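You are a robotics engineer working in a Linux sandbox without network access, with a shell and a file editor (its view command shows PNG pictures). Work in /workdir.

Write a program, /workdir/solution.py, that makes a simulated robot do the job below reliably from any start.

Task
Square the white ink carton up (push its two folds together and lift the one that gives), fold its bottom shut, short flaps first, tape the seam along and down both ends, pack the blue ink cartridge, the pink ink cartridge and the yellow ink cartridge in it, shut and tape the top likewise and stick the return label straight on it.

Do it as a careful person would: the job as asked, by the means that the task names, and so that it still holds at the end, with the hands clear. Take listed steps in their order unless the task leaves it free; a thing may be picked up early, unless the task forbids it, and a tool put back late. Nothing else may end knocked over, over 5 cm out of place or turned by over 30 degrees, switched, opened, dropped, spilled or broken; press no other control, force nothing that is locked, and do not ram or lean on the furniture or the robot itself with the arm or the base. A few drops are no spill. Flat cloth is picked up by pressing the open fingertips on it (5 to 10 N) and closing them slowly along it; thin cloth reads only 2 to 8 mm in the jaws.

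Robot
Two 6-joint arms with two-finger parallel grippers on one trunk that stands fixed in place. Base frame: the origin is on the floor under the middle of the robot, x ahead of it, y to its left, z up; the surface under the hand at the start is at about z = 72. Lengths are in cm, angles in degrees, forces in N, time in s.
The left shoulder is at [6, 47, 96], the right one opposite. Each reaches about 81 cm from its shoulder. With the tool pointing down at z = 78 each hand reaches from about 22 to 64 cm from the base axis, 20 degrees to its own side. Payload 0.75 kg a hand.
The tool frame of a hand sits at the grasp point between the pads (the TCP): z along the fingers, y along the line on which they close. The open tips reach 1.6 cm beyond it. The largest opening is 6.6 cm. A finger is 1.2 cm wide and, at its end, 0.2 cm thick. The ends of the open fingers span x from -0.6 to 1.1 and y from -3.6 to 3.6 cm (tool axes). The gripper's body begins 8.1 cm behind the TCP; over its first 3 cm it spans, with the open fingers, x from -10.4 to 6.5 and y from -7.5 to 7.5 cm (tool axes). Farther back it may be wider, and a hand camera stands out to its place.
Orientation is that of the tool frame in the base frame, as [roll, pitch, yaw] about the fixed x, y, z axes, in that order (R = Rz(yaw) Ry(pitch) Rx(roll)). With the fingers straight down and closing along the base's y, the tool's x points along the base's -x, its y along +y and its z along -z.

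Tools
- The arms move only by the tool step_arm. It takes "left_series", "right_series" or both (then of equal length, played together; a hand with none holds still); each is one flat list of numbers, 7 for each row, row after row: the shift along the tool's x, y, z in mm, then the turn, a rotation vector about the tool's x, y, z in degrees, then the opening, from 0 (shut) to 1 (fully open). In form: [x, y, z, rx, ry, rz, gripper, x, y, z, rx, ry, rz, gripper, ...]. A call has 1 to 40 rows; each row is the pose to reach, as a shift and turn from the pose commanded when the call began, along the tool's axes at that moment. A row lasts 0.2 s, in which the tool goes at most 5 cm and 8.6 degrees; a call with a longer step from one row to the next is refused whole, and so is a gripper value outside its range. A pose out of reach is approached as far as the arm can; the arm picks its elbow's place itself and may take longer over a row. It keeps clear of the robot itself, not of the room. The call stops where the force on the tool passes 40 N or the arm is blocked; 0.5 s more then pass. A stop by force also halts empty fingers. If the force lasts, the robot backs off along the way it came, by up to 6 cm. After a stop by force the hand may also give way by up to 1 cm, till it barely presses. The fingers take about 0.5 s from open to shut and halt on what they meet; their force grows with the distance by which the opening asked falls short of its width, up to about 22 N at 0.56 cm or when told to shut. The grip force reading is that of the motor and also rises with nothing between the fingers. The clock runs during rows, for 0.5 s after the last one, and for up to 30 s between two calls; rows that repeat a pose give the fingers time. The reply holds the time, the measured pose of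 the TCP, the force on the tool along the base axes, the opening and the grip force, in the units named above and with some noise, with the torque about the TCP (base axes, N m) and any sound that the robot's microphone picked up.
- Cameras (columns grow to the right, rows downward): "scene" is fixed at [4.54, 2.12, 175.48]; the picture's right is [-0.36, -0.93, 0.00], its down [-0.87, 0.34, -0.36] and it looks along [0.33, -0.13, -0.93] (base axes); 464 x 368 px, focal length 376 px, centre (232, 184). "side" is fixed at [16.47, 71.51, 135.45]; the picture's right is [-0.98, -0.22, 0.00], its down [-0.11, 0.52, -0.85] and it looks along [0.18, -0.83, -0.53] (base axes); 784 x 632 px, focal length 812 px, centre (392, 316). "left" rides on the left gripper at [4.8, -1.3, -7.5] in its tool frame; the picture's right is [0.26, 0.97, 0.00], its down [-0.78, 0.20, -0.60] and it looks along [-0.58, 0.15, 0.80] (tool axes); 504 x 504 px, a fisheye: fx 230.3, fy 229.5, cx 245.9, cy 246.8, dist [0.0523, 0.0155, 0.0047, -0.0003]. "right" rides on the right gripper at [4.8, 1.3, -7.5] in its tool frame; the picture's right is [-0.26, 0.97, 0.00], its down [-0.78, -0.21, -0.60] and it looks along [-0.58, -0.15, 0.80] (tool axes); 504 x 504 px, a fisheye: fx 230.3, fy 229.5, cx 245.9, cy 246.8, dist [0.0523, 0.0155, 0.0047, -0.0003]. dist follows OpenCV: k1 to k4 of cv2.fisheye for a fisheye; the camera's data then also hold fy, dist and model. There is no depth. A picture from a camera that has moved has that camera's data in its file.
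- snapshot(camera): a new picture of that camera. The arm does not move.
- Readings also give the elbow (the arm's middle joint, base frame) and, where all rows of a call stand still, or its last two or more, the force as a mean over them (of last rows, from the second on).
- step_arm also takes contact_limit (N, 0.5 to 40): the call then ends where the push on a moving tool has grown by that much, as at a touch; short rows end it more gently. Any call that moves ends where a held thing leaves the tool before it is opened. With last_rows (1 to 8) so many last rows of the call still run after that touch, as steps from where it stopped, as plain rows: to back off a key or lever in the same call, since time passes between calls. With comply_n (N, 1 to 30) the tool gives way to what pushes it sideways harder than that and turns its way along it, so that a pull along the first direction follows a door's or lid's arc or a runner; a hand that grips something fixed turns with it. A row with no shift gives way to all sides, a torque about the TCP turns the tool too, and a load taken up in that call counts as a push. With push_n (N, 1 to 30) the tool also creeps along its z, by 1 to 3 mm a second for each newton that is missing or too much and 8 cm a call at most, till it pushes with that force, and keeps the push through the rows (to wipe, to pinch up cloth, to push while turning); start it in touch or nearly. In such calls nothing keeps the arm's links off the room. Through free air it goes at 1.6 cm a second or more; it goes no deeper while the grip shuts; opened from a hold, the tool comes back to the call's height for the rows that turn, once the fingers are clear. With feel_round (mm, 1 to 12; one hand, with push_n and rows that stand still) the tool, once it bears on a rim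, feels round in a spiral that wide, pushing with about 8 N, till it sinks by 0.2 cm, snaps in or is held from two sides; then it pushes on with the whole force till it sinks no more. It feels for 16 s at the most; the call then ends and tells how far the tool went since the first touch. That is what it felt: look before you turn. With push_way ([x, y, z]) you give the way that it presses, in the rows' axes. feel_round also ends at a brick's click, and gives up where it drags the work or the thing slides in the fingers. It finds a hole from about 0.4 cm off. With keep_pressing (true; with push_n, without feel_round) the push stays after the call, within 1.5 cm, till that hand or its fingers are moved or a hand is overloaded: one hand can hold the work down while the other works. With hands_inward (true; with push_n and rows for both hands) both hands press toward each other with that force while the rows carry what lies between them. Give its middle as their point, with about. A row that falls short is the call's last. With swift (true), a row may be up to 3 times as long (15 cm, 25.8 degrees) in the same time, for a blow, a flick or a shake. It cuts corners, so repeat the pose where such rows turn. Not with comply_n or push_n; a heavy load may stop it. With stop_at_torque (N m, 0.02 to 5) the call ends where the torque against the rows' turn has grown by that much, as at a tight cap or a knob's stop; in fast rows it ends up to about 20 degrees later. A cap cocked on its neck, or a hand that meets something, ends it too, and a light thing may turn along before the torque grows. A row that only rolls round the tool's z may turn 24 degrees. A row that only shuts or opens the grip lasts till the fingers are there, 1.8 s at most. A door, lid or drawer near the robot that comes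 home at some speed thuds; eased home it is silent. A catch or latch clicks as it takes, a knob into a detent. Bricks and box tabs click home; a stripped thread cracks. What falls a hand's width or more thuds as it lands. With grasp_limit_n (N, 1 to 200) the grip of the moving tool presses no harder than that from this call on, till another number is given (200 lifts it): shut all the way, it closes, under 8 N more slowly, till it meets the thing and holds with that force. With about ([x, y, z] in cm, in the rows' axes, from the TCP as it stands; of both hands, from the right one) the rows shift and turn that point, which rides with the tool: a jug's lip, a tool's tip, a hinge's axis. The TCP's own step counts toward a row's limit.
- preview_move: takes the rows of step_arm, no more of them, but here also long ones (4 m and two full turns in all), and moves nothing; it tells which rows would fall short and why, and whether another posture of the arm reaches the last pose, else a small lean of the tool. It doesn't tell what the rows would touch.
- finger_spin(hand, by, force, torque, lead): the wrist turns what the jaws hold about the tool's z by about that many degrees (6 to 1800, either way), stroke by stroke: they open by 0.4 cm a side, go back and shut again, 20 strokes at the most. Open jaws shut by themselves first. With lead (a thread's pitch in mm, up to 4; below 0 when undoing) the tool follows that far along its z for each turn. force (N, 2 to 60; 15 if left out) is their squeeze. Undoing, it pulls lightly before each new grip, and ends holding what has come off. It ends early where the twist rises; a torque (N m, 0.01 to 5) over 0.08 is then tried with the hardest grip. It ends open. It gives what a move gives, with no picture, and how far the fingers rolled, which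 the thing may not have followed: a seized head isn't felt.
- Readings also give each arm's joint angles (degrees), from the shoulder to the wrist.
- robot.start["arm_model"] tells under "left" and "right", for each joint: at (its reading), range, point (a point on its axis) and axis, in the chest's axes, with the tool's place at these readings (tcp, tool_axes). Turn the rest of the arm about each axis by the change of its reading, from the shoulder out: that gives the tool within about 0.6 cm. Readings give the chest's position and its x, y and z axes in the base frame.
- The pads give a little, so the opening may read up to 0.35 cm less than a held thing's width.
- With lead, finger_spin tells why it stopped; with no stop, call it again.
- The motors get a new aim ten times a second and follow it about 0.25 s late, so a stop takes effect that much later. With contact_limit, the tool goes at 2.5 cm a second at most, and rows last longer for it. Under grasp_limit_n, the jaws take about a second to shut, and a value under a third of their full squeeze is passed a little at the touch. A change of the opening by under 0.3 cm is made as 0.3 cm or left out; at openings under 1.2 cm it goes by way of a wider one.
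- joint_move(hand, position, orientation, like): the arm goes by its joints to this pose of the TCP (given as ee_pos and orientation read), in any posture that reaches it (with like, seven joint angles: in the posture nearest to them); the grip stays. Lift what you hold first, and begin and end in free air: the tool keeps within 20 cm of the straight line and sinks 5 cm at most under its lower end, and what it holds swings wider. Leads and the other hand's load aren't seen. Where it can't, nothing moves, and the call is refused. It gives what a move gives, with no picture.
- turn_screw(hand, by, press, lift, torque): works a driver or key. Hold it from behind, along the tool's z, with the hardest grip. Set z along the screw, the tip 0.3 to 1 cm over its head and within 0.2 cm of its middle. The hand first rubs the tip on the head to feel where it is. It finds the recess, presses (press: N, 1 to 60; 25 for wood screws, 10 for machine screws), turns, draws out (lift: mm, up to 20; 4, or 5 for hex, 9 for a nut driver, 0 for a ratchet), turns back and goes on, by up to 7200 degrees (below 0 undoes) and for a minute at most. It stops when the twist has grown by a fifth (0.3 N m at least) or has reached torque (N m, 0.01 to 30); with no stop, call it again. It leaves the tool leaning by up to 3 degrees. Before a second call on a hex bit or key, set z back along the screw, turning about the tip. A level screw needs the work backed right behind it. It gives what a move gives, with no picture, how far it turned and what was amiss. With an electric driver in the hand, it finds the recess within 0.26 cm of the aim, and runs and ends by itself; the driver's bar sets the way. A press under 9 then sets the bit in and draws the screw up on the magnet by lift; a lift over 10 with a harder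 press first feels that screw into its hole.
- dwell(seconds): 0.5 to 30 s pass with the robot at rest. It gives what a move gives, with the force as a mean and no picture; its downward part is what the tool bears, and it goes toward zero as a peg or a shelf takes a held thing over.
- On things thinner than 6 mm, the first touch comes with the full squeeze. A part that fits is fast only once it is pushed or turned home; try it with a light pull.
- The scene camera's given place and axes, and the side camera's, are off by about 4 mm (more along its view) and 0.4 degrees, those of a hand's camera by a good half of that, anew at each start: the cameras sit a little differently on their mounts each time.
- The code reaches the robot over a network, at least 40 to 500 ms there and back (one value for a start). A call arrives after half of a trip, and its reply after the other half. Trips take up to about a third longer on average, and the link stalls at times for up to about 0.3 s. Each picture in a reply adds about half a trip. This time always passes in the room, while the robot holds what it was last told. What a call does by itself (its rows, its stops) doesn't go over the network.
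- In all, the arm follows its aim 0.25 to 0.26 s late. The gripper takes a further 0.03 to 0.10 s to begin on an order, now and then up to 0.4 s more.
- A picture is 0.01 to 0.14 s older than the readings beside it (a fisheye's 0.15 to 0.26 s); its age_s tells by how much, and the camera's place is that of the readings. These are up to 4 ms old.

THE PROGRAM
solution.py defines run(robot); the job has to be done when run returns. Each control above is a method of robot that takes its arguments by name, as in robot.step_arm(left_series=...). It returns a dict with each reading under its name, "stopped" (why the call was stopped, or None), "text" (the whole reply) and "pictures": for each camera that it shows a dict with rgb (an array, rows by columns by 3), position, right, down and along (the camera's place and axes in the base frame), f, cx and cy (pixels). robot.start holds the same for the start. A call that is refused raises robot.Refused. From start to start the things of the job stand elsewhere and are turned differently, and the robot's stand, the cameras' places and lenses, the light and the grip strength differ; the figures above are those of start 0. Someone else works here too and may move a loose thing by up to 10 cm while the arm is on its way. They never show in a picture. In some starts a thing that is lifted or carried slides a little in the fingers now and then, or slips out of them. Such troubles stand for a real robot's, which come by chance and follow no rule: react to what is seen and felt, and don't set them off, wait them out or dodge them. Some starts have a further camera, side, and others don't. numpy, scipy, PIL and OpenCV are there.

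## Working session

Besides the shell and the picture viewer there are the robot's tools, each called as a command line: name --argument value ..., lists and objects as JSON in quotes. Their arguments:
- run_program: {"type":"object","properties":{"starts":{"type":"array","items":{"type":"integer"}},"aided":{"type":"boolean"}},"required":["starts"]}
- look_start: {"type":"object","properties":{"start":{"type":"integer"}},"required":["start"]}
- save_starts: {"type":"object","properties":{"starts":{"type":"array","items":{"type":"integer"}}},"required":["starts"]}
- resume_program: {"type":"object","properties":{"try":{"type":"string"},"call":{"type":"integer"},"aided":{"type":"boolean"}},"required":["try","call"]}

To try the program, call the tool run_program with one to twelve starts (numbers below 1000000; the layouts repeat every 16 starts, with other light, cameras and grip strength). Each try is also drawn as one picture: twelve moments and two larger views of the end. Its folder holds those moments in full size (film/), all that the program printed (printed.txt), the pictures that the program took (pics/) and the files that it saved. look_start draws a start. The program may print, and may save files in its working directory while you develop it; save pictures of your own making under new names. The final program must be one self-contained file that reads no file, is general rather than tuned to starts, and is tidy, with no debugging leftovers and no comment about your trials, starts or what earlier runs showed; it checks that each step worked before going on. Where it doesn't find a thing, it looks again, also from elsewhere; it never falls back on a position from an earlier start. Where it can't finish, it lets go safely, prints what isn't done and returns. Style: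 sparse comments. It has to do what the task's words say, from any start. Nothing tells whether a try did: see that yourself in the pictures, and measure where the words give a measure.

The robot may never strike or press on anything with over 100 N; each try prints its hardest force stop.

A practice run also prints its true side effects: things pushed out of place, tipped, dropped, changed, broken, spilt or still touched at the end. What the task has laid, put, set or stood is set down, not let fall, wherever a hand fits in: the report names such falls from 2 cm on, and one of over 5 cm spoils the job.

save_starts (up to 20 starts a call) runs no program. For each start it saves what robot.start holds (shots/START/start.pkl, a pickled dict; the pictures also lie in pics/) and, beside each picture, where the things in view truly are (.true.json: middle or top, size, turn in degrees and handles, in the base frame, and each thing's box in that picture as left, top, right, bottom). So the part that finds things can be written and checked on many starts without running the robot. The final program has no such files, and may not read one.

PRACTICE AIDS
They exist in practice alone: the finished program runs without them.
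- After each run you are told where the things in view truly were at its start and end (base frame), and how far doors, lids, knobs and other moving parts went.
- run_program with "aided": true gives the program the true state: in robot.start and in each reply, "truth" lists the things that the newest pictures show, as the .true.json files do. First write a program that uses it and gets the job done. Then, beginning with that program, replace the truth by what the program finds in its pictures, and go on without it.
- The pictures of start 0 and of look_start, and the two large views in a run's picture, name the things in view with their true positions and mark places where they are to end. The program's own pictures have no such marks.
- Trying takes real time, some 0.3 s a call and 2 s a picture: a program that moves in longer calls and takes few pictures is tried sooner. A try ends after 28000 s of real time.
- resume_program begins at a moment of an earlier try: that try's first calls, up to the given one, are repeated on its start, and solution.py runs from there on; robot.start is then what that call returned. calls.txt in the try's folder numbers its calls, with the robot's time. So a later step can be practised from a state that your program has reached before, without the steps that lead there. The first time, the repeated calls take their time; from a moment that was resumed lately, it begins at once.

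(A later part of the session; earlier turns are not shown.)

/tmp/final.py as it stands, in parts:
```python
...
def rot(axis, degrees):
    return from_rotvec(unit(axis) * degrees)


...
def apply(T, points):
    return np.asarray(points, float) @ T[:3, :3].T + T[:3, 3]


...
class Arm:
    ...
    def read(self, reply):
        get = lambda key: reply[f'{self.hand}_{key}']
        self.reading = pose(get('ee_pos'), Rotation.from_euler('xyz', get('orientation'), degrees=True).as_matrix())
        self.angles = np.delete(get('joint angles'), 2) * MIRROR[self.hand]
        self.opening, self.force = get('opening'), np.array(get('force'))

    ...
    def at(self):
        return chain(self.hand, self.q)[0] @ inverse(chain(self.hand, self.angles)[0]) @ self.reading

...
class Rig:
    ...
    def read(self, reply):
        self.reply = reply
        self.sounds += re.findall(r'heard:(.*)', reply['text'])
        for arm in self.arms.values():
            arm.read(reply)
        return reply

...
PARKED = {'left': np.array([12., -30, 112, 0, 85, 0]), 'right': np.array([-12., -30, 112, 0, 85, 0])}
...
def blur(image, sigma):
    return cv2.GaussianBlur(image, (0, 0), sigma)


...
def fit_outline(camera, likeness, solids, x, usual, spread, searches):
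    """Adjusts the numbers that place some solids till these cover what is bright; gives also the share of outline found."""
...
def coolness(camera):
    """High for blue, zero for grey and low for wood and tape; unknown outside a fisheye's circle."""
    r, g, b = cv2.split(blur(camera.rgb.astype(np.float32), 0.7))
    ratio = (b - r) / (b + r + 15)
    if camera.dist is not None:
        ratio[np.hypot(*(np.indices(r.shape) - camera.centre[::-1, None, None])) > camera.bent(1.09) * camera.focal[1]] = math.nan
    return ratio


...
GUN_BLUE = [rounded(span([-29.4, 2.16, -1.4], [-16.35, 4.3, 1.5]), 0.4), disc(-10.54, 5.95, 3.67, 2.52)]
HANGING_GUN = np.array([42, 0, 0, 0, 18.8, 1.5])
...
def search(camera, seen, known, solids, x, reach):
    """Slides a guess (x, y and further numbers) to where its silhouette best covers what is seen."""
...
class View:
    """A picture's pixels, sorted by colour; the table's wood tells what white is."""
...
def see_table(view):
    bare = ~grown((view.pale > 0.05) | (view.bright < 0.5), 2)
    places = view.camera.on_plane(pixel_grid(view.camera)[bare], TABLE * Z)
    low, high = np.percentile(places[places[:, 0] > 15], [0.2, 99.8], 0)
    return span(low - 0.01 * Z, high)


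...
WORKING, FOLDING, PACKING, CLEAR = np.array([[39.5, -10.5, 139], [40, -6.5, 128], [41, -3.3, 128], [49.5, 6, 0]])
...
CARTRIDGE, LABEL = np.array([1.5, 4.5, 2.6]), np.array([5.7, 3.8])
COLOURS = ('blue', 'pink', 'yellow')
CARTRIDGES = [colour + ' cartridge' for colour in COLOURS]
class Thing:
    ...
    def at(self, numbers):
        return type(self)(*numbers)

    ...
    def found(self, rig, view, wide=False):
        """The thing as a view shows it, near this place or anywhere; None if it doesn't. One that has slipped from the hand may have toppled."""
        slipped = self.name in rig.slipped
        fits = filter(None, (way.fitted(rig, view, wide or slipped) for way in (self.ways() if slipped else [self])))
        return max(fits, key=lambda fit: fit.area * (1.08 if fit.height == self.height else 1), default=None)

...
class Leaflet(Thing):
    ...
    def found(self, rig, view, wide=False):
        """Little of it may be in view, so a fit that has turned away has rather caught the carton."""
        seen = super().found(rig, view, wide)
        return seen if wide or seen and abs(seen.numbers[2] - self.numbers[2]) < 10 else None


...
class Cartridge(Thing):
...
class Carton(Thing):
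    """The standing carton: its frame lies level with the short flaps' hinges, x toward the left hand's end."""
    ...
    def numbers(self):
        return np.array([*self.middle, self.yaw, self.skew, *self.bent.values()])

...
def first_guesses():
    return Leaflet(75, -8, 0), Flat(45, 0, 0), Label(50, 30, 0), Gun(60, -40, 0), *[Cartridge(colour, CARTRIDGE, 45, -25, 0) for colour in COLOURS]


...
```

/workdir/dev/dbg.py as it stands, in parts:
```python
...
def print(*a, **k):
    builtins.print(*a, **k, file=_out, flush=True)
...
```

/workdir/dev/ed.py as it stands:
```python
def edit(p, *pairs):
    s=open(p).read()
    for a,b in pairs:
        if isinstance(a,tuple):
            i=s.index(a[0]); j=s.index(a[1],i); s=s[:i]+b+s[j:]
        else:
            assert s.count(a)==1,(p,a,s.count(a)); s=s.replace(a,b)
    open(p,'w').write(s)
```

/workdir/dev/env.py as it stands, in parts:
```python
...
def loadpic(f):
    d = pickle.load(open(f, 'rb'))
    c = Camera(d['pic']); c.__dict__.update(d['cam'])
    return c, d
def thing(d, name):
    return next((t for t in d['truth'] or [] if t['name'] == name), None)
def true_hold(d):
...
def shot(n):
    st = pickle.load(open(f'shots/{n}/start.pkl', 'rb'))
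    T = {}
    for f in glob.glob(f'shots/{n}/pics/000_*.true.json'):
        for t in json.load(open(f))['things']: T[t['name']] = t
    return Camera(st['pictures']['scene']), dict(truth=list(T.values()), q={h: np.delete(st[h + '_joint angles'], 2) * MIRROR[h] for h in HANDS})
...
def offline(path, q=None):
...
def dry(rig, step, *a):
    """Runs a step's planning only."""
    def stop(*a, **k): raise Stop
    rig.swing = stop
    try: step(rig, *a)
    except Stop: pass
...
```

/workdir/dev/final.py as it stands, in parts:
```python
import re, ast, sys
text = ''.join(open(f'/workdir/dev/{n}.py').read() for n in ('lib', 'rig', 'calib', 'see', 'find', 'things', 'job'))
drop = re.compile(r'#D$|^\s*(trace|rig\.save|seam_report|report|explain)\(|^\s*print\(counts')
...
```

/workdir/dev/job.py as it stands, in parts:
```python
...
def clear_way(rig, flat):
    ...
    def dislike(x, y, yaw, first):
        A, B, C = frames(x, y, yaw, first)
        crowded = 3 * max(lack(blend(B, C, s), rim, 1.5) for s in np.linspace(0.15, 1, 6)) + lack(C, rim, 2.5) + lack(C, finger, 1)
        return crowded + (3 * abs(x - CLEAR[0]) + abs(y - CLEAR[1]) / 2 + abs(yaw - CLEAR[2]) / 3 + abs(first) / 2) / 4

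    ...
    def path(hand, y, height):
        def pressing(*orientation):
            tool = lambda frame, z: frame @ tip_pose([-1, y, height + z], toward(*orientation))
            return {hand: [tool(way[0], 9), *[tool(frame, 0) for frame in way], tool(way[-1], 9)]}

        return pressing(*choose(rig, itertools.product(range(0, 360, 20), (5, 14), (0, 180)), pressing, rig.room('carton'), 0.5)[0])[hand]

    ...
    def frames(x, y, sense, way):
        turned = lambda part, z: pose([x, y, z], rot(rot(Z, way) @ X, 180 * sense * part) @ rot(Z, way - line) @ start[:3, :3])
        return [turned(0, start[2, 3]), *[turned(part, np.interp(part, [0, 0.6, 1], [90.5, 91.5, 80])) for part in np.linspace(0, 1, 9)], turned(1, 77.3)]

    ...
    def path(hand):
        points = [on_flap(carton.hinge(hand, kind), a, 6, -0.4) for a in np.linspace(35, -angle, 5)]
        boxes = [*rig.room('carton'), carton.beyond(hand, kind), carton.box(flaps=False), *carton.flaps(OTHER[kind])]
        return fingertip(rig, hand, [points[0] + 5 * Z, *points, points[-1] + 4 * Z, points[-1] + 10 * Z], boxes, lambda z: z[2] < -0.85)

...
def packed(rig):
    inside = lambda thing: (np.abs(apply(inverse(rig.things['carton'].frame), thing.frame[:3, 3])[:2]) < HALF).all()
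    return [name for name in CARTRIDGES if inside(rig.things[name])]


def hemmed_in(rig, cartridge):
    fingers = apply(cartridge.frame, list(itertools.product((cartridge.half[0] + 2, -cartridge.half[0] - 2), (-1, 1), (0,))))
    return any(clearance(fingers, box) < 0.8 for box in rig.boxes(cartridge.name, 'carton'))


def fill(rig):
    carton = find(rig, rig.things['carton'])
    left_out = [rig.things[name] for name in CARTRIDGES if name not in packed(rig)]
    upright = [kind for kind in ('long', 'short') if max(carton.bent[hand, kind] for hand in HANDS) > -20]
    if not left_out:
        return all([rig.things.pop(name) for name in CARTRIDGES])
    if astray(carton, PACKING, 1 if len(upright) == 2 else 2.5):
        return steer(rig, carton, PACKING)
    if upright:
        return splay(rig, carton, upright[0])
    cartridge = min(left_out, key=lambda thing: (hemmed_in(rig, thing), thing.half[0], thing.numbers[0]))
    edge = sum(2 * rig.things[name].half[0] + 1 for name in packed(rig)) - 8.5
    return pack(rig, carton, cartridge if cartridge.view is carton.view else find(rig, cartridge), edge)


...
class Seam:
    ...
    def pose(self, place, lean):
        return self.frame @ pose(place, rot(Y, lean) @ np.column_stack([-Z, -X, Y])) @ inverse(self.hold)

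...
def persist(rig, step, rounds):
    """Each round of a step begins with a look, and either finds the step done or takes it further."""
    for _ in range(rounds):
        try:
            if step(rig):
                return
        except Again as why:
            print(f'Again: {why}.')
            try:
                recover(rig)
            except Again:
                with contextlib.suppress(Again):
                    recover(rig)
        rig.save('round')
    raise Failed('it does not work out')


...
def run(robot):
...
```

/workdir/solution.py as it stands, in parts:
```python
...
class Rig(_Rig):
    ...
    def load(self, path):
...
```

```bash
cd /workdir; sed -n '/^#### 3/,/^#### 4/p' runs/092_start62/out.txt | grep -vE 'choose|confirm' | cut -c1-175 | head -105
```

```text
#### 3 tape its bottom
find q0.93 carton 44.1,-5.2,131.3,87.6,88,47,92,68 err 0.5,-0.3,0.3,-2.4,nan,nan,nan,nan | off 0.0,-0.0,-0.0 
  bare 0.96359414
179steered l 36.5,0.9,86.9 lag -0.1,-0.1,-0.0 F 3,-1,0 | r 42.7,-21.7,86.6 lag -0.2,-0.1,0.3 F 2,-1,-0 |  C=[34.1, -16.1, 84.6]/-39/90 bb=53 bt=7 fb=38 lb=94 lt=1 LW=87 rb=95
ck round 180 t 439 real 819
find q0.91 carton 39.6,-10.4,140.9,86.8,87,87,92,46 err 0.6,-0.2,-0.1,-3.2,nan,nan,nan,8 | off 0.1,0.1,1.9 
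  bare 0.85359645
186held l 36.1,-7.6,90.6 lag -0.4,0.4,-0.5 F 2,-3,12 | r 29.9,-51.9,108.1 lag -0.1,-0.2,-0.1 F 0,0,-1 |  C=[34.3, -15.8, 84.6]/-40/90 bb=87 bt=10 fb=83 ft=-2 lb=94 lt=1 LW=87 
ck gun 194 t 482 real 897
 199 -13.2,-5.7,-28.0 p0,0 at -13.3,-0.1,-5.6 ang -28,-1,0 lag 0.1,-0.1,0.2 fit 43,0,-6 19.2,2.2 0.16 o1.92 F 2,1,-5
 201 -12.5,-4.2,-28.0 p3,0 at -12.5,1.0,-6.7 ang -23,2,-2 lag 0.0,0.0,0.0 fit 42,-4,-8 19.3,2.1 0.15 o1.95 F -7,-2,-7
 203 -12.5,-3.0,-28.0 p3,0 at -12.5,0.5,-4.1 ang -25,1,-1 lag 0.1,0.1,-0.0 fit 42,-5,-9 19.4,2.1 0.15 o2.02 F -6,-2,-9 rip
 205 -12.5,-1.2,-28.0 p3,0 at -12.6,0.1,-1.0 ang -26,0,-1 lag -0.0,0.0,-0.0 fit 41,-7,-9 19.4,2.1 0.15 o2.11 F -5,3,-8 rip
205leg l 36.0,-7.4,90.2 lag -0.4,0.2,-0.1 F -0,0,14 | r 60.2,-22.7,104.2 lag 0.0,-0.0,-0.0 F 2,-5,-8 |  C=[34.2, -15.6, 84.7]/-40/90 bb=90 fb=90 ft=-2 lb=94 lt=1 LW=87 rb=95
 208 -12.9,2.2,-15.0 p0,0 at -11.3,-0.7,3.8 ang -19,-1,2 lag -0.8,0.4,-1.3 fit 41,-4,-8 19.5,2.0 0.16 o1.95 F -4,-5,-2 rip
 210 -10.2,2.1,5.0 p0,0 at -10.1,-0.1,2.2 ang 3,-1,1 lag -0.8,0.5,-1.5 fit 41,-3,-8 19.6,2.0 0.14 o1.92 F -3,-5,-1 rip
 212 -9.2,1.2,5.0 p-0,-4 at -9.2,-0.1,0.8 ang 4,-0,1 lag 0.1,-0.0,0.0 fit 40,-2,-7 19.5,2.1 0.14 o1.92 F -2,-6,3
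 214 -6.8,1.2,5.3 p-0,-4 at -6.7,0.2,0.8 ang 5,0,-0 lag 0.0,0.1,-0.0 fit 40,-2,-7 19.6,2.0 0.14 o1.92 F -3,-7,5 rip
 216 -4.0,1.2,9.1 p-0,-4 at -3.8,0.3,0.7 ang 9,1,-0 lag -0.0,0.1,-0.0 fit 40,-2,-7 19.6,2.0 0.13 o1.92 F -1,-6,4 rip
ck beside 219 t 534 real 1032
 221 -1.2,1.2,12.8 p-0,-4 at -1.2,0.2,0.7 ang 13,1,-1 lag -0.0,0.0,0.0 fit 40,-2,-7 19.6,2.0 0.13 o1.92 F -2,-6,3 rip
 223 1.6,1.2,16.6 p-0,-4 at 2.1,0.3,0.7 ang 15,-0,1 lag -0.0,0.0,0.0 fit 39,-2,-7 19.6,2.0 0.13 o1.92 F -1,-1,2 rip
 225 4.4,1.2,20.4 p-0,-4 at 2.7,0.3,0.8 ang 24,0,-1 lag -0.0,0.0,-0.0 fit 40,-4,-6 19.6,2.0 0.12 o1.92 F -3,5,3
 227 7.2,1.2,24.2 p-0,-4 at 6.7,0.2,0.8 ang 25,1,-1 lag 0.0,-0.0,-0.0 fit 40,-4,-7 19.5,2.1 0.12 o1.92 F -3,6,4 rip
 229 10.0,1.2,28.0 p-0,-4 at 9.8,0.1,0.8 ang 28,1,-0 lag -0.0,0.1,-0.0 fit 40,-4,-7 19.5,2.2 0.11 o1.95 F -6,5,4 rip
 231 13.2,1.2,61.0 p0,0 at 15.8,-1.0,-1.8 ang 53,-1,3 lag -1.2,0.1,1.0 fit 41,3,-4 19.7,2.2 0.10 o1.89 F 5,-4,-3
 233 13.2,-0.7,61.0 p0,0 at 13.3,-0.3,-0.8 ang 59,0,-0 lag -1.2,0.3,1.2 fit 42,3,-4 19.6,2.2 0.11 o1.89 F 5,-5,-3
 235 12.5,-0.7,61.0 p-3,-0 at 12.6,0.3,-1.9 ang 58,1,2 lag -0.0,0.0,0.0 fit 41,4,-2 19.5,2.4 0.10 o1.89 F 8,-5,-4
 237 13.8,-1.9,61.0 p0,0 at 14.6,0.1,-1.7 ang 60,-1,-0 lag -0.7,-0.1,-0.2 fit 41,5,-3 19.4,2.4 0.11 o1.89 F 2,-1,-5
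 239 13.2,-1.0,61.0 p0,0 at 13.1,0.0,-1.3 ang 61,-1,-0 lag -0.6,-0.2,0.2 fit 41,5,-3 19.4,2.5 0.10 o1.89 F 7,-6,-4
 241 12.5,-1.6,61.0 p-4,-0 at 11.8,1.4,-1.7 ang 60,6,5 lag 0.0,0.0,0.0 fit 34,4,1 20.3,1.5 0.10 o1.92 F -2,4,-6
 243 13.0,-1.7,61.0 p0,0 at 14.5,-0.8,-2.1 ang 59,-6,-3 lag -0.5,-0.1,0.2 fit 40,5,-1 19.4,2.5 0.08 o1.89 F 1,-0,-5
 245 13.2,-1.0,61.0 p0,0 at 13.3,-0.1,-0.8 ang 60,-0,-0 lag -0.5,0.0,-0.1 fit 40,5,-1 19.4,2.5 0.10 o1.89 F -5,3,-5
 247 12.5,-1.6,61.0 p-5,-0 at 12.7,0.2,-1.3 ang 60,0,1 lag -0.0,0.1,-0.0 fit 39,5,-0 19.4,2.5 0.09 o1.89 F 6,-2,-1
 249 13.9,-1.3,61.0 p0,0 at 13.5,1.1,-1.6 ang 61,6,3 lag -0.6,-0.0,0.7 fit 33,3,3 20.2,1.6 0.10 o1.89 F 5,-4,-3
 251 13.2,-1.0,61.0 p0,0 at 14.0,-0.9,-1.7 ang 58,-6,-3 lag -0.4,-0.1,1.1 fit 39,5,-0 19.4,2.5 0.08 o1.89 F 2,-2,-5
 253 13.2,-1.0,61.0 p0,0 at 12.4,0.9,-0.5 ang 61,6,4 lag -0.5,0.1,1.0 fit 33,3,3 20.3,1.6 0.09 o1.89 F 1,-2,-4
 255 13.2,-1.0,61.0 p0,0 at 14.4,-1.0,-1.4 ang 58,-6,-3 lag -0.6,0.1,1.0 fit 39,5,-0 19.4,2.5 0.08 o1.89 F 5,-4,-5
 257 12.5,-1.6,61.0 p-6,-0 at 13.0,0.3,-1.1 ang 58,1,5 lag -0.0,0.0,-0.0 fit 36,5,4 19.4,2.7 0.07 o1.89 F -0,4,-4 rip
 259 12.5,-4.2,61.0 p-6,-0 at 12.4,0.7,-1.9 ang 63,2,0 lag -0.0,-0.0,0.0 fit 33,5,3 19.3,2.8 0.05 o1.86 F 12,-1,6
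 261 12.5,-6.2,61.0 p-6,-0 at 10.6,1.7,-1.2 ang 75,7,-2 lag 0.0,0.0,0.0 fit 25,-4,4 19.6,2.3 0.06 o1.89 F 13,-2,8
 263 11.8,-1.2,61.0 p0,0 at 10.8,3.9,-1.5 ang 64,11,-5 lag 0.4,-0.3,1.8 fit 14,-8,-1 20.1,1.9 0.04 o2.14 F 6,-0,6
 265 13.2,-1.6,61.0 p0,0 at 15.4,-4.3,-4.1 ang 52,-16,5 lag 0.2,-0.8,3.9 fit 32,-4,-0 18.8,3.1 0.01 o1.76 F -1,0,-3
 267 13.2,-1.6,61.0 p0,0 at 13.9,-1.3,-5.2 ang 51,-0,1 lag 0.1,-1.1,4.6 fit 34,0,-1 19.1,2.4 0.00 o1.76 F -2,2,-5
 269 13.2,-1.6,61.0 p0,0 at 12.9,-1.5,-4.4 ang 55,-1,2 lag 0.1,-1.1,4.7 fit 38,0,-1 19.3,2.1 0.00 o1.76 F -1,2,-4
 272 -14.0,7.0,-6.8 p0,0 at -14.4,0.5,0.7 ang -13,-2,3 lag 0.7,-2.1,8.0 fit 39,1,-1 19.6,1.9 0.01 o1.76 F -1,-1,-3 snap
Again: the tape does not run.
ck round 281 t 653 real 1347
find q0.91 carton 42.6,-9.7,155.6,87.8,90,90,90,90 err 0.7,-0.1,-0.4,-2.2,nan,nan,nan,nan | off 3.0,0.7,14.7 
  bare 0.0
289steered l 36.1,0.6,86.5 lag 0.4,0.0,0.4 F -4,3,0 | r 43.0,-21.5,87.0 lag -0.4,-0.2,-0.1 F 0,0,-1 |  C=[34.1, -16.5, 84.6]/-37/90 bb=90 bt=8 fb=90 ft=-1 lb=94 lt=1 LW=88 rb=
ck round 290 t 680 real 1386
find q0.93 carton 39.3,-10.5,142.8,87.5,90,90,90,90 err 0.6,-0.2,-0.2,-2.5,nan,nan,nan,-0 | off -0.2,-0.0,3.8 
  bare 0.0
298held l 35.6,-7.7,90.3 lag -0.3,0.2,-0.1 F 0,-2,12 | r 30.0,-51.9,108.3 lag -0.1,-0.1,-0.3 F 1,0,-0 |  C=[34.1, -16.4, 84.6]/-38/90 bb=90 bt=8 fb=90 ft=-1 lb=94 lt=1 LW=88 r
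ck gun 306 t 727 real 1467
 311 -13.2,-5.7,-28.0 p0,0 at -13.2,0.0,-6.1 ang -28,0,0 lag -0.1,-0.1,0.3 fit 46,-0,0 18.9,1.4 0.20 o2.18 F 4,4,-7
 313 -12.5,-4.2,-28.0 p3,0 at -12.6,0.7,-6.6 ang -22,1,-2 lag 0.0,0.0,0.1 fit 45,-5,-2 18.9,1.4 0.20 o2.24 F -8,-5,-6
 315 -12.5,-3.0,-28.0 p3,0 at -12.7,1.7,-3.8 ang -24,4,-6 lag -0.1,-0.0,-0.0 fit 41,-7,-7 19.0,1.5 0.19 o2.27 F -7,-3,-7 rip
 317 -12.5,-1.2,-28.0 p3,0 at -12.6,1.9,-1.2 ang -26,3,-4 lag 0.0,0.1,0.0 fit 39,-8,-10 19.0,1.5 0.19 o2.34 F -13,-7,-4
317leg l 35.6,-7.7,90.2 lag -0.3,0.2,-0.1 F -1,2,14 | r 59.3,-23.1,103.6 lag -0.0,-0.0,0.0 F 14,-2,-4 |  C=[34.1, -16.4, 84.6]/-38/90 bb=90 fb=90 ft=-1 lb=94 lt=1 LW=88 rb=95
 320 -12.9,2.2,-15.0 p0,0 at -11.8,-0.7,3.7 ang -18,-2,3 lag -0.5,0.4,-1.2 fit 39,-6,-8 19.1,1.5 0.20 o2.24 F -2,-3,-4
 322 -10.2,2.1,5.0 p0,0 at -9.9,-0.2,2.4 ang 4,-1,3 lag -0.6,0.5,-1.5 fit 39,-5,-7 19.1,1.5 0.18 o2.21 F -2,-3,-3
 324 -9.2,1.2,5.0 p-0,-4 at -8.7,0.7,1.0 ang 3,2,2 lag 0.0,0.0,0.0 fit 35,-4,-5 19.0,1.5 0.19 o2.21 F -1,1,-0 snap rip rip
 326 -6.8,1.2,5.3 p-0,-4 at -6.6,0.8,1.0 ang 4,3,1 lag 0.0,-0.0,-0.0 fit 33,-3,-5 19.0,1.4 0.18 o2.21 F -3,-6,5 rip
 328 -4.0,1.2,9.1 p-0,-4 at -3.7,1.0,0.9 ang 8,3,-0 lag -0.0,0.0,0.0 fit 30,-2,-4 19.1,1.2 0.18 o2.21 F -2,-6,4 rip
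ck beside 331 t 777 real 1584
 333 -1.2,1.2,12.8 p-0,-4 at -0.8,0.7,0.9 ang 12,1,1 lag -0.0,0.0,0.0 fit 29,-2,-3 19.0,1.3 0.16 o2.18 F -1,-7,4 rip
 335 1.6,1.2,16.6 p-0,-4 at 2.1,0.4,0.9 ang 16,0,-0 lag 0.0,0.0,0.0 fit 29,-2,-3 19.0,1.4 0.16 o2.18 F -0,-3,3 rip
 337 4.4,1.2,20.4 p-0,-4 at 2.5,0.4,0.9 ang 26,-0,-1 lag -0.0,0.0,0.0 fit 30,-6,-2 19.1,1.3 0.15 o2.18 F -3,4,4 rip
 339 7.2,1.2,24.2 p-0,-4 at 7.0,0.3,0.8 ang 24,1,-1 lag -0.0,0.0,-0.0 fit 29,-6,-2 19.0,1.4 0.14 o2.21 F -3,4,3 rip
 341 10.0,1.2,28.0 p-0,-4 at 9.5,0.5,0.8 ang 29,2,-1 lag -0.0,0.0,0.0 fit 28,-6,-3 19.0,1.4 0.14 o2.21 F -4,4,3 rip rip
 343 13.2,1.2,61.0 p0,0 at 15.4,-0.2,-1.5 ang 52,-1,3 lag -0.8,-0.4,0.9 fit 29,2,0 19.1,1.4 0.12 o2.18 F -4,3,-6
 345 13.2,-0.7,61.0 p0,0 at 13.4,-0.4,-0.7 ang 59,0,-0 lag -0.9,-0.1,0.9 fit 29,2,1 19.1,1.4 0.13 o2.18 F 2,-1,-4
 347 12.5,-0.7,61.0 p-3,-0 at 12.4,0.1,-2.6 ang 56,0,3 lag -0.0,0.1,0.0 fit 29,6,4 19.1,1.5 0.11 o2.21 F 6,-5,-6
 349 13.6,-2.6,61.0 p0,0 at 14.7,0.4,-2.4 ang 59,-0,-0 lag -0.9,-0.2,-0.3 fit 29,7,3 19.1,1.5 0.12 o2.21 F 3,-1,-4
 351 13.2,-1.0,61.0 p0,0 at 12.9,-0.1,-1.1 ang 60,-1,1 lag -0.6,-0.2,-0.3 fit 29,7,3 19.2,1.5 0.12 o2.21 F 3,-3,-5
 353 12.5,-1.6,61.0 p-4,-0 at 12.7,-0.3,-1.4 ang 60,-2,0 lag 0.0,0.0,0.0 fit 30,7,3 19.1,1.7 0.11 o2.21 F 3,1,-4 rip
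 355 12.5,-4.2,61.0 p-4,-0 at 12.7,-0.8,-1.5 ang 63,-3,-0 lag 0.0,0.0,0.0 fit 30,6,2 18.9,1.8 0.11 o2.18 F 8,2,5
 357 12.5,-6.2,61.0 p-4,-0 at 12.5,0.2,-7.8 ang 58,1,1 lag 0.0,0.0,0.0 fit 30,7,3 19.0,1.8 0.11 o2.21 F 3,4,-1 rip
357leg l 39.9,-3.7,90.0 lag -0.4,0.1,0.2 F 3,-1,13 | r 20.1,7.7,94.5 lag -0.0,-0.0,-0.0 F -5,-1,-1 |  C=[34.3, -16.5, 84.6]/-37/90 bb=90 bt=8 fb=90 ft=-1 lb=94 lt=1 LW=88 rb=9
 360 12.5,-7.8,50.0 p-3,-0 at 12.3,0.9,-9.0 ang 52,4,2 lag -0.0,0.0,0.1 fit 28,6,5 19.1,1.5 0.11 o2.21 F 7,-4,-6
 362 12.3,-9.0,42.0 p-3,-0 at 13.2,0.1,-9.0 ang 41,-2,-2 lag -0.0,0.0,0.0 fit 30,7,3 19.0,1.8 0.09 o2.21 F 9,-5,-5
 364 13.2,-9.0,34.0 p-3,-0 at 13.9,0.3,-8.6 ang 35,2,1 lag 0.0,0.0,0.0 fit 27,6,4 19.2,1.4 0.10 o2.21 F 8,-4,-3
 366 13.9,-8.6,26.0 p-3,-0 at 14.7,-1.3,-7.9 ang 27,-5,0 lag -0.0,0.0,0.1 fit 31,5,5 19.1,1.6 0.11 o2.21 F 10,-5,-0
 369 -14.0,7.0,-6.8 p0,0 at -14.7,1.9,6.0 ang -8,4,-1 lag 0.1,-0.4,1.2 fit 26,4,4 19.0,1.6 0.13 o2.08 F 1,3,-7 snap
370taped l 39.7,-3.6,98.9 lag -0.2,-0.1,0.1 F 0,-1,-0 | r 56.9,-21.2,113.7 lag -0.4,0.9,1.4 F -3,0,-6 |  C=[34.1, -16.1, 84.6]/-36/90 bb=90 bt=8 fb=90 ft=-1 lb=94 LW=88 rb=95
ck round 376 t 866 real 1785
find q0.93 carton 39.2,-10.1,144.0,87.6,90,90,90,90 err 0.6,-0.2,-0.0,-2.4,nan,nan,nan,-0 | off -0.1,0.4,1.2 
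  bare 0.0
382held l 35.2,-7.2,90.2 lag -0.0,0.0,-0.1 F 0,-1,14 | r 30.0,-52.0,107.9 lag -0.2,-0.1,0.2 F -0,0,-2 |  C=[34.1, -16.1, 84.6]/-36/90 bb=90 bt=9 fb=90 ft=-1 lb=94 LW=88 rb=95
ck gun 390 t 909 real 1861
 395 -13.2,-5.7,-28.0 p0,0 at -13.3,0.0,-5.7 ang -28,-0,0 lag 0.1,-0.0,0.2 fit 42,-0,-6 19.3,2.0 0.15 o1.92 F 3,2,-5
 397 -12.5,-4.2,-28.0 p3,0 at -12.7,0.9,-6.7 ang -24,1,-2 lag -0.0,-0.0,-0.0 fit 42,-4,-8 19.3,2.1 0.15 o1.95 F -6,-3,-7
 399 -12.5,-3.0,-28.0 p3,0 at -12.8,0.6,-4.0 ang -23,1,-2 lag -0.0,0.0,-0.0 fit 42,-7,-9 19.4,2.1 0.15 o2.11 F -9,-2,-8 rip
 401 -12.5,-1.2,-28.0 p3,0 at -12.7,0.2,-0.8 ang -25,0,-1 lag -0.0,0.0,-0.0 fit 41,-8,-10 19.5,2.1 0.15 o2.18 F -3,5,-8 rip
401leg l 35.2,-7.1,90.2 lag -0.0,-0.0,-0.1 F -1,2,16 | r 60.3,-21.4,104.7 lag -0.0,-0.0,-0.0 F -0,-6,-8 |  C=[34.1, -16.1, 84.6]/-36/90 bb=90 bt=9 fb=90 ft=-1 lb=94 LW=88 rb=9
 404 -12.9,2.2,-15.0 p0,0 at -10.4,-1.1,3.8 ang -22,-2,3 lag -0.9,0.5,-0.8 fit 42,-3,-7 19.4,2.1 0.16 o1.95 F -2,-4,-4
 406 -10.2,2.1,5.0 p0,0 at -10.2,-0.0,2.1 ang 3,0,1 lag -0.9,0.6,-0.9 fit 41,-3,-7 19.6,2.0 0.14 o1.92 F -2,-5,-3
 408 -9.2,1.2,5.0 p-0,-4 at -9.3,0.1,0.8 ang 5,0,1 lag 0.0,0.1,-0.0 fit 40,-2,-7 19.5,2.0 0.13 o1.92 F -3,-6,3 rip
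 410 -6.8,1.2,5.3 p-0,-4 at -6.6,0.1,0.8 ang 5,0,0 lag -0.1,-0.0,0.0 fit 40,-2,-7 19.5,2.0 0.13 o1.92 F -2,-6,4 rip
 412 -4.0,1.2,9.1 p-0,-4 at -4.0,0.3,0.8 ang 9,0,-0 lag -0.0,0.0,0.0 fit 40,-2,-7 19.6,2.0 0.13 o1.92 F -2,-7,5 rip
ck beside 415 t 959 real 1995
 417 -1.2,1.2,12.8 p-0,-4 at -1.0,0.1,0.7 ang 13,1,-0 lag -0.0,-0.0,0.0 fit 39,-2,-6 19.6,1.9 0.13 o1.92 F -1,-5,5 rip
 419 1.6,1.2,16.6 p-0,-4 at 1.8,0.2,0.7 ang 17,0,-0 lag 0.1,-0.0,0.0 fit 40,-2,-6 19.6,1.9 0.13 o1.92 F -1,-4,2 rip rip
```

```bash
cd /workdir; cat > /tmp/m6.py <<'EOF'
exec(open('/workdir/dev/env.py').read())
import sys
cv2.setNumThreads(1)
def track(camera, tool, last, cache):
    hold = lambda x: pose([0.35, x[1], 0.5], rot(Y, -x[0]) @ rot(Z, x[2]) @ rot(X, x[3] + 180)) @ pose([x[4], -3.25, x[5]])
    solids, likeness, searches = lambda x: [apply(tool @ hold(x), part) for part in GUN_BLUE], coolness(camera), (40, 25, 12, 6, 3, 2)
    def fit(x, first):
        key = (first, *np.round(x, 3))
        if key not in cache: cache[key] = fit_outline(camera, likeness, solids, x, np.r_[x[0], HANGING_GUN[1:]], [10, 0.2, 4, 3, 0.5, 0.5], searches[first:])
        return cache[key]
    return hold, fit
best = lambda *fits: max(fits, key=lambda fit: fit[1])
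def variant(m1, m2):
    def f(fit, last):
        starts = [(46, 1.5), (34, 1.5), (20, 1.5)] if last is HANGING_GUN else [(last[0], 1.5)]
        x, share = fit(last, 3)
        x, share = best((x, share + m1 * (last is not HANGING_GUN)), *[fit(np.r_[d, HANGING_GUN[1:5], z], 0) for d, z in starts])
        return best((x, share * 1.05 + m2), *[fit(np.r_[x[0] + more, x[1:4], HANGING_GUN[4:]], 2) for more in (-5, 5)])
    return f
V = [variant(0, 0), variant(0.02, 0), variant(0, 0.02)]
res = []
for s in sys.argv[2:]:
    txt = open(f'runs/{s}/out.txt').read()
    for n in map(int, re.findall(r'ck gun (\d+)', txt)):
        end = min([k for k in map(int, re.findall(r'ck round (\d+)', txt)) if k > n] or [9999])
        fs = sorted(f for f in glob.glob(f'runs/{s}/p*_right.pkl') if n < int(os.path.basename(f)[1:4]) < end)
        lasts, E = [HANGING_GUN] * len(V), []
        for f in fs[:1] + fs[12:]:
            cam, d = loadpic(f); H = true_hold(d)
            hold, fit = track(cam, d['at']['right'], None, {})
            row = []
            for i, v in enumerate(V):
                lasts[i], share = v(fit, lasts[i])
                if H is not None: row.append([*(hold(lasts[i])[:3, 3] - H[:3, 3]), share])
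            if row: E.append(row)
        E = np.array(E)
        if len(E) < 4: continue
        J = np.linalg.norm(np.diff(E[1:, :, :3], axis=0), axis=-1); A = np.linalg.norm(E[1:, :, :3], axis=-1)
        print(s[4:], n, len(E), 'jumps>1', (J > 1).sum(0), 'err>1.8', (A > 1.8).sum(0), 'mean', A.mean(0), 'max', A.max(0), flush=True)
EOF
export OMP_NUM_THREADS=1 OPENBLAS_NUM_THREADS=1; (timeout 270 python3 /tmp/m6.py x 092_start{62,48,35,40,43} > /tmp/o1.txt 2>&1 &  timeout 270 python3 /tmp/m6.py x 092_start{61,37,38,39,63,57} > /tmp/o2.txt 2>&1; wait); cat /tmp/o1.txt /tmp/o2.txt | cut -c1-200
```

```text
start62 194 26 jumps>1 [12  6 12] err>1.8 [6 5 6] mean [2.02 1.72 2.02] max [8.96 6.8  8.96]
start62 306 18 jumps>1 [3 0 3] err>1.8 [7 9 7] mean [1.66 1.71 1.66] max [3.23 2.52 3.23]
start62 390 18 jumps>1 [1 1 1] err>1.8 [0 0 0] mean [1.04 1.1  1.04] max [1.34 1.62 1.34]
start48 193 15 jumps>1 [0 0 0] err>1.8 [0 0 0] mean [0.39 0.39 0.39] max [0.86 0.85 0.86]
start48 423 15 jumps>1 [1 0 1] err>1.8 [0 0 0] mean [0.73 0.69 0.73] max [1.19 1.19 1.19]
start35 187 15 jumps>1 [1 1 1] err>1.8 [0 0 0] mean [0.6  0.62 0.6 ] max [1.26 1.25 1.26]
start35 421 18 jumps>1 [1 0 1] err>1.8 [0 0 0] mean [1.04 0.85 1.04] max [1.7  1.47 1.7 ]
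start40 183 23 jumps>1 [2 1 2] err>1.8 [2 2 2] mean [1.04 1.   1.04] max [2.39 2.39 2.39]
start40 434 21 jumps>1 [1 1 1] err>1.8 [1 2 1] mean [1.19 1.18 1.19] max [2.59 2.18 2.59]
start43 196 22 jumps>1 [0 0 0] err>1.8 [0 0 0] mean [0.83 0.83 0.83] max [1.42 1.43 1.42]
start43 454 15 jumps>1 [3 0 3] err>1.8 [3 4 3] mean [1.17 1.28 1.17] max [1.91 1.92 1.91]
start61 194 15 jumps>1 [0 0 0] err>1.8 [0 1 0] mean [0.94 1.04 0.94] max [1.59 2.29 1.59]
start61 445 15 jumps>1 [2 1 2] err>1.8 [3 4 3] mean [1.07 1.24 1.07] max [2.62 2.61 2.62]
start37 199 24 jumps>1 [2 4 2] err>1.8 [0 0 0] mean [1.09 1.26 1.09] max [1.6 1.6 1.6]
start37 453 15 jumps>1 [1 0 1] err>1.8 [0 0 0] mean [0.98 0.91 0.98] max [1.45 1.34 1.45]
start38 191 18 jumps>1 [1 0 1] err>1.8 [2 4 2] mean [1.08 1.24 1.08] max [2.12 2.14 2.12]
start38 431 21 jumps>1 [0 0 0] err>1.8 [0 0 0] mean [0.91 0.92 0.91] max [1.34 1.34 1.34]
start39 191 22 jumps>1 [1 1 1] err>1.8 [1 1 1] mean [0.77 0.82 0.77] max [2.04 1.91 2.04]
start39 447 20 jumps>1 [2 2 2] err>1.8 [2 1 2] mean [1.3  1.33 1.3 ] max [2.02 2.02 2.02]
start63 193 15 jumps>1 [2 1 2] err>1.8 [0 0 0] mean [0.78 0.81 0.78] max [1.04 1.05 1.04]
start63 447 15 jumps>1 [0 0 0] err>1.8 [0 0 0] mean [0.78 0.79 0.78] max [1.01 1.01 1.01]
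start57 194 16 jumps>1 [0 0 0] err>1.8 [0 1 0] mean [0.82 0.89 0.82] max [1.72 1.82 1.72]
start57 450 20 jumps>1 [1 1 1] err>1.8 [4 4 4] mean [1.23 1.32 1.23] max [1.98 2.01 1.98]
```

```bash
cd /workdir; cat > /tmp/m7.py <<'EOF'
exec(open('/workdir/dev/env.py').read())
import sys
costs = []
explain = lambda rig, make, option, least, *a: costs.append((least, option))
for s in map(int, sys.argv[1:]):
    cam, d = shot(s)
    line = f'{s}: '
    for order in ('x', 'listed'):
        rig = offline('092_start48/ck_%d.pkl' % int(re.search(r'ck after 4 (\d+)', open('runs/092_start48/out.txt').read())[1]))
        for a in rig.arms.values(): a.aim = PARKED[a.hand]; a.angles = a.aim - a.offset
        v = View(cam); old = rig.things; rig.things = {}; rig.table = see_table(v)
        for h, a in rig.arms.items(): a.angles = d['q'][h]
        if order == 'x':
            T = {}
            for g in first_guesses():
                T[g.name] = rig.things[g.name] = g.found(rig, v, wide=True) or old[g.name]
            for c in COLOURS:
                t = thing(d, c + ' ink cartridge')
                T[c + ' cartridge'] = Cartridge(c, CARTRIDGE, *t['centre'][:2], t['yaw'] + (90 if t['size'][0] > t['size'][1] else 0))
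            line += ' '.join('%s %s' % (c[0], T[c + ' cartridge'].numbers.round()) for c in COLOURS)
        rig.things = dict(T)
        carton = rig.things['carton'] = Carton('up', *PACKING, 90, -45, -38, -45, -38)
        line += ' | ' + order
        for k in range(3):
            out = [rig.things[n] for n in CARTRIDGES if n not in packed(rig)]
            c = min(out, key=lambda t: (hemmed_in(rig, t), t.numbers[0] if order == 'x' else 0))
            dry(rig, pack, carton, c, -8.5 + 4 * k)
            line += ' %s%.1f' % (c.name[0] + '*' * hemmed_in(rig, c), costs[-1][0])
            rig.things[c.name] = c.at([*carton.middle, carton.yaw])
    print(line, flush=True)
EOF
export OMP_NUM_THREADS=1 OPENBLAS_NUM_THREADS=1; (python3 /tmp/m7.py 0 1 2 3 4 5 6 7 > /tmp/o1.txt 2>&1 & python3 /tmp/m7.py 8 9 10 11 12 13 14 15 > /tmp/o2.txt 2>&1; wait); cat /tmp/o1.txt /tmp/o2.txt | cut -c1-200
```

```text
0: b [ 24. -34.   3.] p [  45.  -35. -123.] y [ 35. -34.  21.] | x b3.4 y1.7 p1.8 | listed b3.4 p1.6 y1.8
1: b [ 35. -34. -19.] p [ 41. -34.   9.] y [ 54. -31. 166.] | x b3.2 p1.6 y1.8 | listed b3.2 p1.6 y1.8
2: b [  35.  -32. -170.] p [ 52. -31. -60.] y [ 43. -34.   2.] | x b3.2 y1.6 p1.8 | listed b3.2 p1.6 y1.8
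3: b [ 29. -34.   3.] p [ 36. -34.  -2.] y [ 45. -33. -74.] | x b3.2 p1.7 y1.7 | listed b3.2 p1.7 y1.7
4: b [ 24. -34.   3.] p [ 31. -34.  -2.] y [ 44. -30.  88.] | x b3.4 p1.7 y1.8 | listed b3.4 p1.7 y1.8
5: b [ 24. -34.   3.] p [ 31. -34.  -2.] y [ 38. -34.   2.] | x b3.4 p1.7 y1.8 | listed b3.4 p1.7 y1.8
6: b [ 24. -34.   3.] p [ 31. -34.  -2.] y [ 39. -34.  69.] | x b3.4 y1.7 p1.9 | listed b3.4 y1.7 p1.9
7: b [ 35. -34. -20.] p [ 46. -33.  16.] y [ 56. -34.  62.] | x b3.2 p1.7 y2.0 | listed b3.2 p1.7 y2.0
8: b [ 36. -33.   2.] p [ 43. -36.  -5.] y [  58.  -31. -140.] | x b3.2 p1.6 y1.8 | listed b3.2 p1.6 y1.8
9: b [ 36. -32.  18.] p [ 64. -29. -27.] y [ 44. -32.   2.] | x b3.2 y1.7 p2.4 | listed b3.2 p2.4 y1.8
10: b [ 34. -37.   2.] p [  58.  -37. -176.] y [  43.  -33. -174.] | x b3.2 y1.6 p1.8 | listed b3.2 p1.7 y1.8
11: b [ 34. -34.   3.] p [ 56. -34. -82.] y [ 48. -34.   2.] | x b3.2 p1.8 y1.8 | listed b3.2 p1.8 y1.8
12: b [ 24. -34.   3.] p [ 31. -34.  -2.] y [ 47. -36.  78.] | x b3.4 p1.7 y*2.7 | listed b3.4 p1.7 y*2.7
13: b [ 24. -34.   3.] p [ 36. -33.  26.] y [ 46. -35. -58.] | x b3.4 p1.7 y1.7 | listed b3.4 p1.7 y1.7
14: b [ 24. -34.   3.] p [ 31. -34.  -2.] y [ 41. -32.  86.] | x b3.4 p1.7 y1.9 | listed b3.4 p1.7 y1.9
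15: b [ 38. -34.  23.] p [ 48. -36.   1.] y [ 56. -33.  -7.] | x b3.2 p1.7 y1.8 | listed b3.2 p1.7 y1.8
```

```bash
cd /workdir; cat > /tmp/e6.py <<'EOF'
import sys; sys.path.insert(0, '/workdir/dev')
from ed import edit
edit('/workdir/dev/job.py',
("key=lambda thing: (hemmed_in(rig, thing), thing.half[0], thing.numbers[0]))", "key=lambda thing: (hemmed_in(rig, thing), thing.half[0]))"),
("print(f'Again: {why}.')", "print(f'Trying again, since {why}.')"),
("        A, B, C = frames(x, y, yaw, first)", "        _, B, C = frames(x, y, yaw, first)"))
edit('/workdir/dev/see.py', ("    r, g, b = cv2.split(blur(camera.rgb.astype(np.float32), 0.7))", "    r, _, b = cv2.split(blur(camera.rgb.astype(np.float32), 0.7))"))
edit('/workdir/dev/final.py',
("text = ''.join(open(f'/workdir/dev/{n}.py').read() for n in ('lib', 'rig', 'calib', 'see', 'find', 'things', 'job'))",
 "titles = {'lib': '', 'rig': 'Moving the arms', 'calib': 'Calibration on the grain of the table', 'see': 'Fitting outlines: the gun in the hand', 'find': 'Fitting silhouettes: things on the table', 'things': 'The things of the job', 'job': 'The steps of the job'}\n"
 "text = ''.join((f'\\n\\n# {t}\\n\\n' if t else '') + open(f'/workdir/dev/{n}.py').read().strip('\\n') + '\\n' for n, t in titles.items())"))
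EOF
python3 /tmp/e6.py; python3 dev/final.py; python3 -m py_compile solution.py; grep -n -B3 -A4 '^# ' solution.py | cut -c1-110 | head -60; grep -nE 'print|truth|pickle|open\(|trace|fitted|quality' solution.py | cut -c1-170; for f in lib rig calib see find things job; do cp dev/$f.py dev/${f}_093.py; done; cp solution.py dev/final_093.py
cat > /tmp/t6.py <<'EOF'
import pickle, importlib.util
spec = importlib.util.spec_from_file_location('s', '/workdir/solution.py'); m = importlib.util.module_from_spec(spec); spec.loader.exec_module(m)
class R:
    start = pickle.load(open('/workdir/shots/0/start.pkl', 'rb'))
    class Refused(Exception): pass
    def step_arm(s, **k): raise s.Refused('test')
    joint_move = step_arm
m.run(R())
EOF
python3 /tmp/t6.py
```

```text
unused: ['_']
undefined: ['why'] unused imports set()
2011 lines; longest 166 ; prints: 2 ; comments: 6
171-        return cv2.remap(self.rgb if image is None else image, uv[..., 0], uv[..., 1], cv2.INTER_LINEAR)
172-
173-
174:# Moving the arms
175-
176-NOTHING = np.zeros((0, 3))
177-SOFTNESS = np.array([0.33, 0.29, 0.16, 0.8, 0.5, 3])
178-FOLDED = 147
--
560-    return best
561-
562-
563:# Calibration on the grain of the table
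564-
565-PARKED = {'left': np.array([12., -30, 112, 0, 85, 0]), 'right': np.array([-12., -30, 112, 0, 85, 0])}
566-SURVEY = [(-7, -15, 128, 0, 55, -100), (0, -5, 125, 45, 55, -90), (15, 5, 118, 55, 50, -20), (28, 2, 118, 
567-          (36, 22, 71, 0, 92, 115), (42, 8, 100, 0, 55, 10), (48, 4, 118, -50, 50, 70), (22, -15, 128, -35
--
684-    return good
685-
686-
687:# Fitting outlines: the gun in the hand
688-
689-def ramp(values, low, high):
690-    return np.clip((values - low) / (high - low), 0, 1).astype(np.float32)
691-
--
773-    return hold(x), x
774-
775-
776:# Fitting silhouettes: things on the table
777-
778-def brush(pixels):
779-    return cv2.getStructuringElement(cv2.MORPH_ELLIPSE, (2 * pixels + 1,) * 2)
780-
--
902-    return span(low - 0.01 * Z, high)
903-
904-
905:# The things of the job
906-
907-HALF, CARD, FLAP, LENGTH = np.array([11.15, 7.68]), 0.35, 7.5, 12.55
908-RIM = {'down': 17.4, 'up': 9.95}
909-WORKING, FOLDING, PACKING, CLEAR = np.array([[39.5, -10.5, 139], [40, -6.5, 128], [41, -3.3, 128], [49.5, 
--
1177-    return True
1178-
1179-
1180:# The steps of the job
1181-
1182-def on_flap(hinge, angle, radius, off=0.35, along=0.):
1183-    return apply(hinge, rot(Y, -angle) @ [off, along, radius])
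1184-
949:        fits = filter(None, (way.fitted(rig, view, wide or slipped) for way in (self.ways() if slipped else [self])))
952:    def fitted(self, rig, view, wide):
956:        area, quality, x = view.locate(seen, known, lambda x: self.at(x).solids(), starts, self.spread, self.roam if wide else 12)
959:        return thing if quality > 0.5 else None
1986:            print(f'Trying again, since {why}.')
2007:        print(f'Stopped, since {why}. Not done: ' + '; '.join(name for name, _, _ in left_to_do) + '.')
Stopped, since test. Not done: find the things; square the carton up; fold its bottom shut; tape its bottom; turn it over; pack the cartridges; fold its top shut; tape its top; stick the label on.
```

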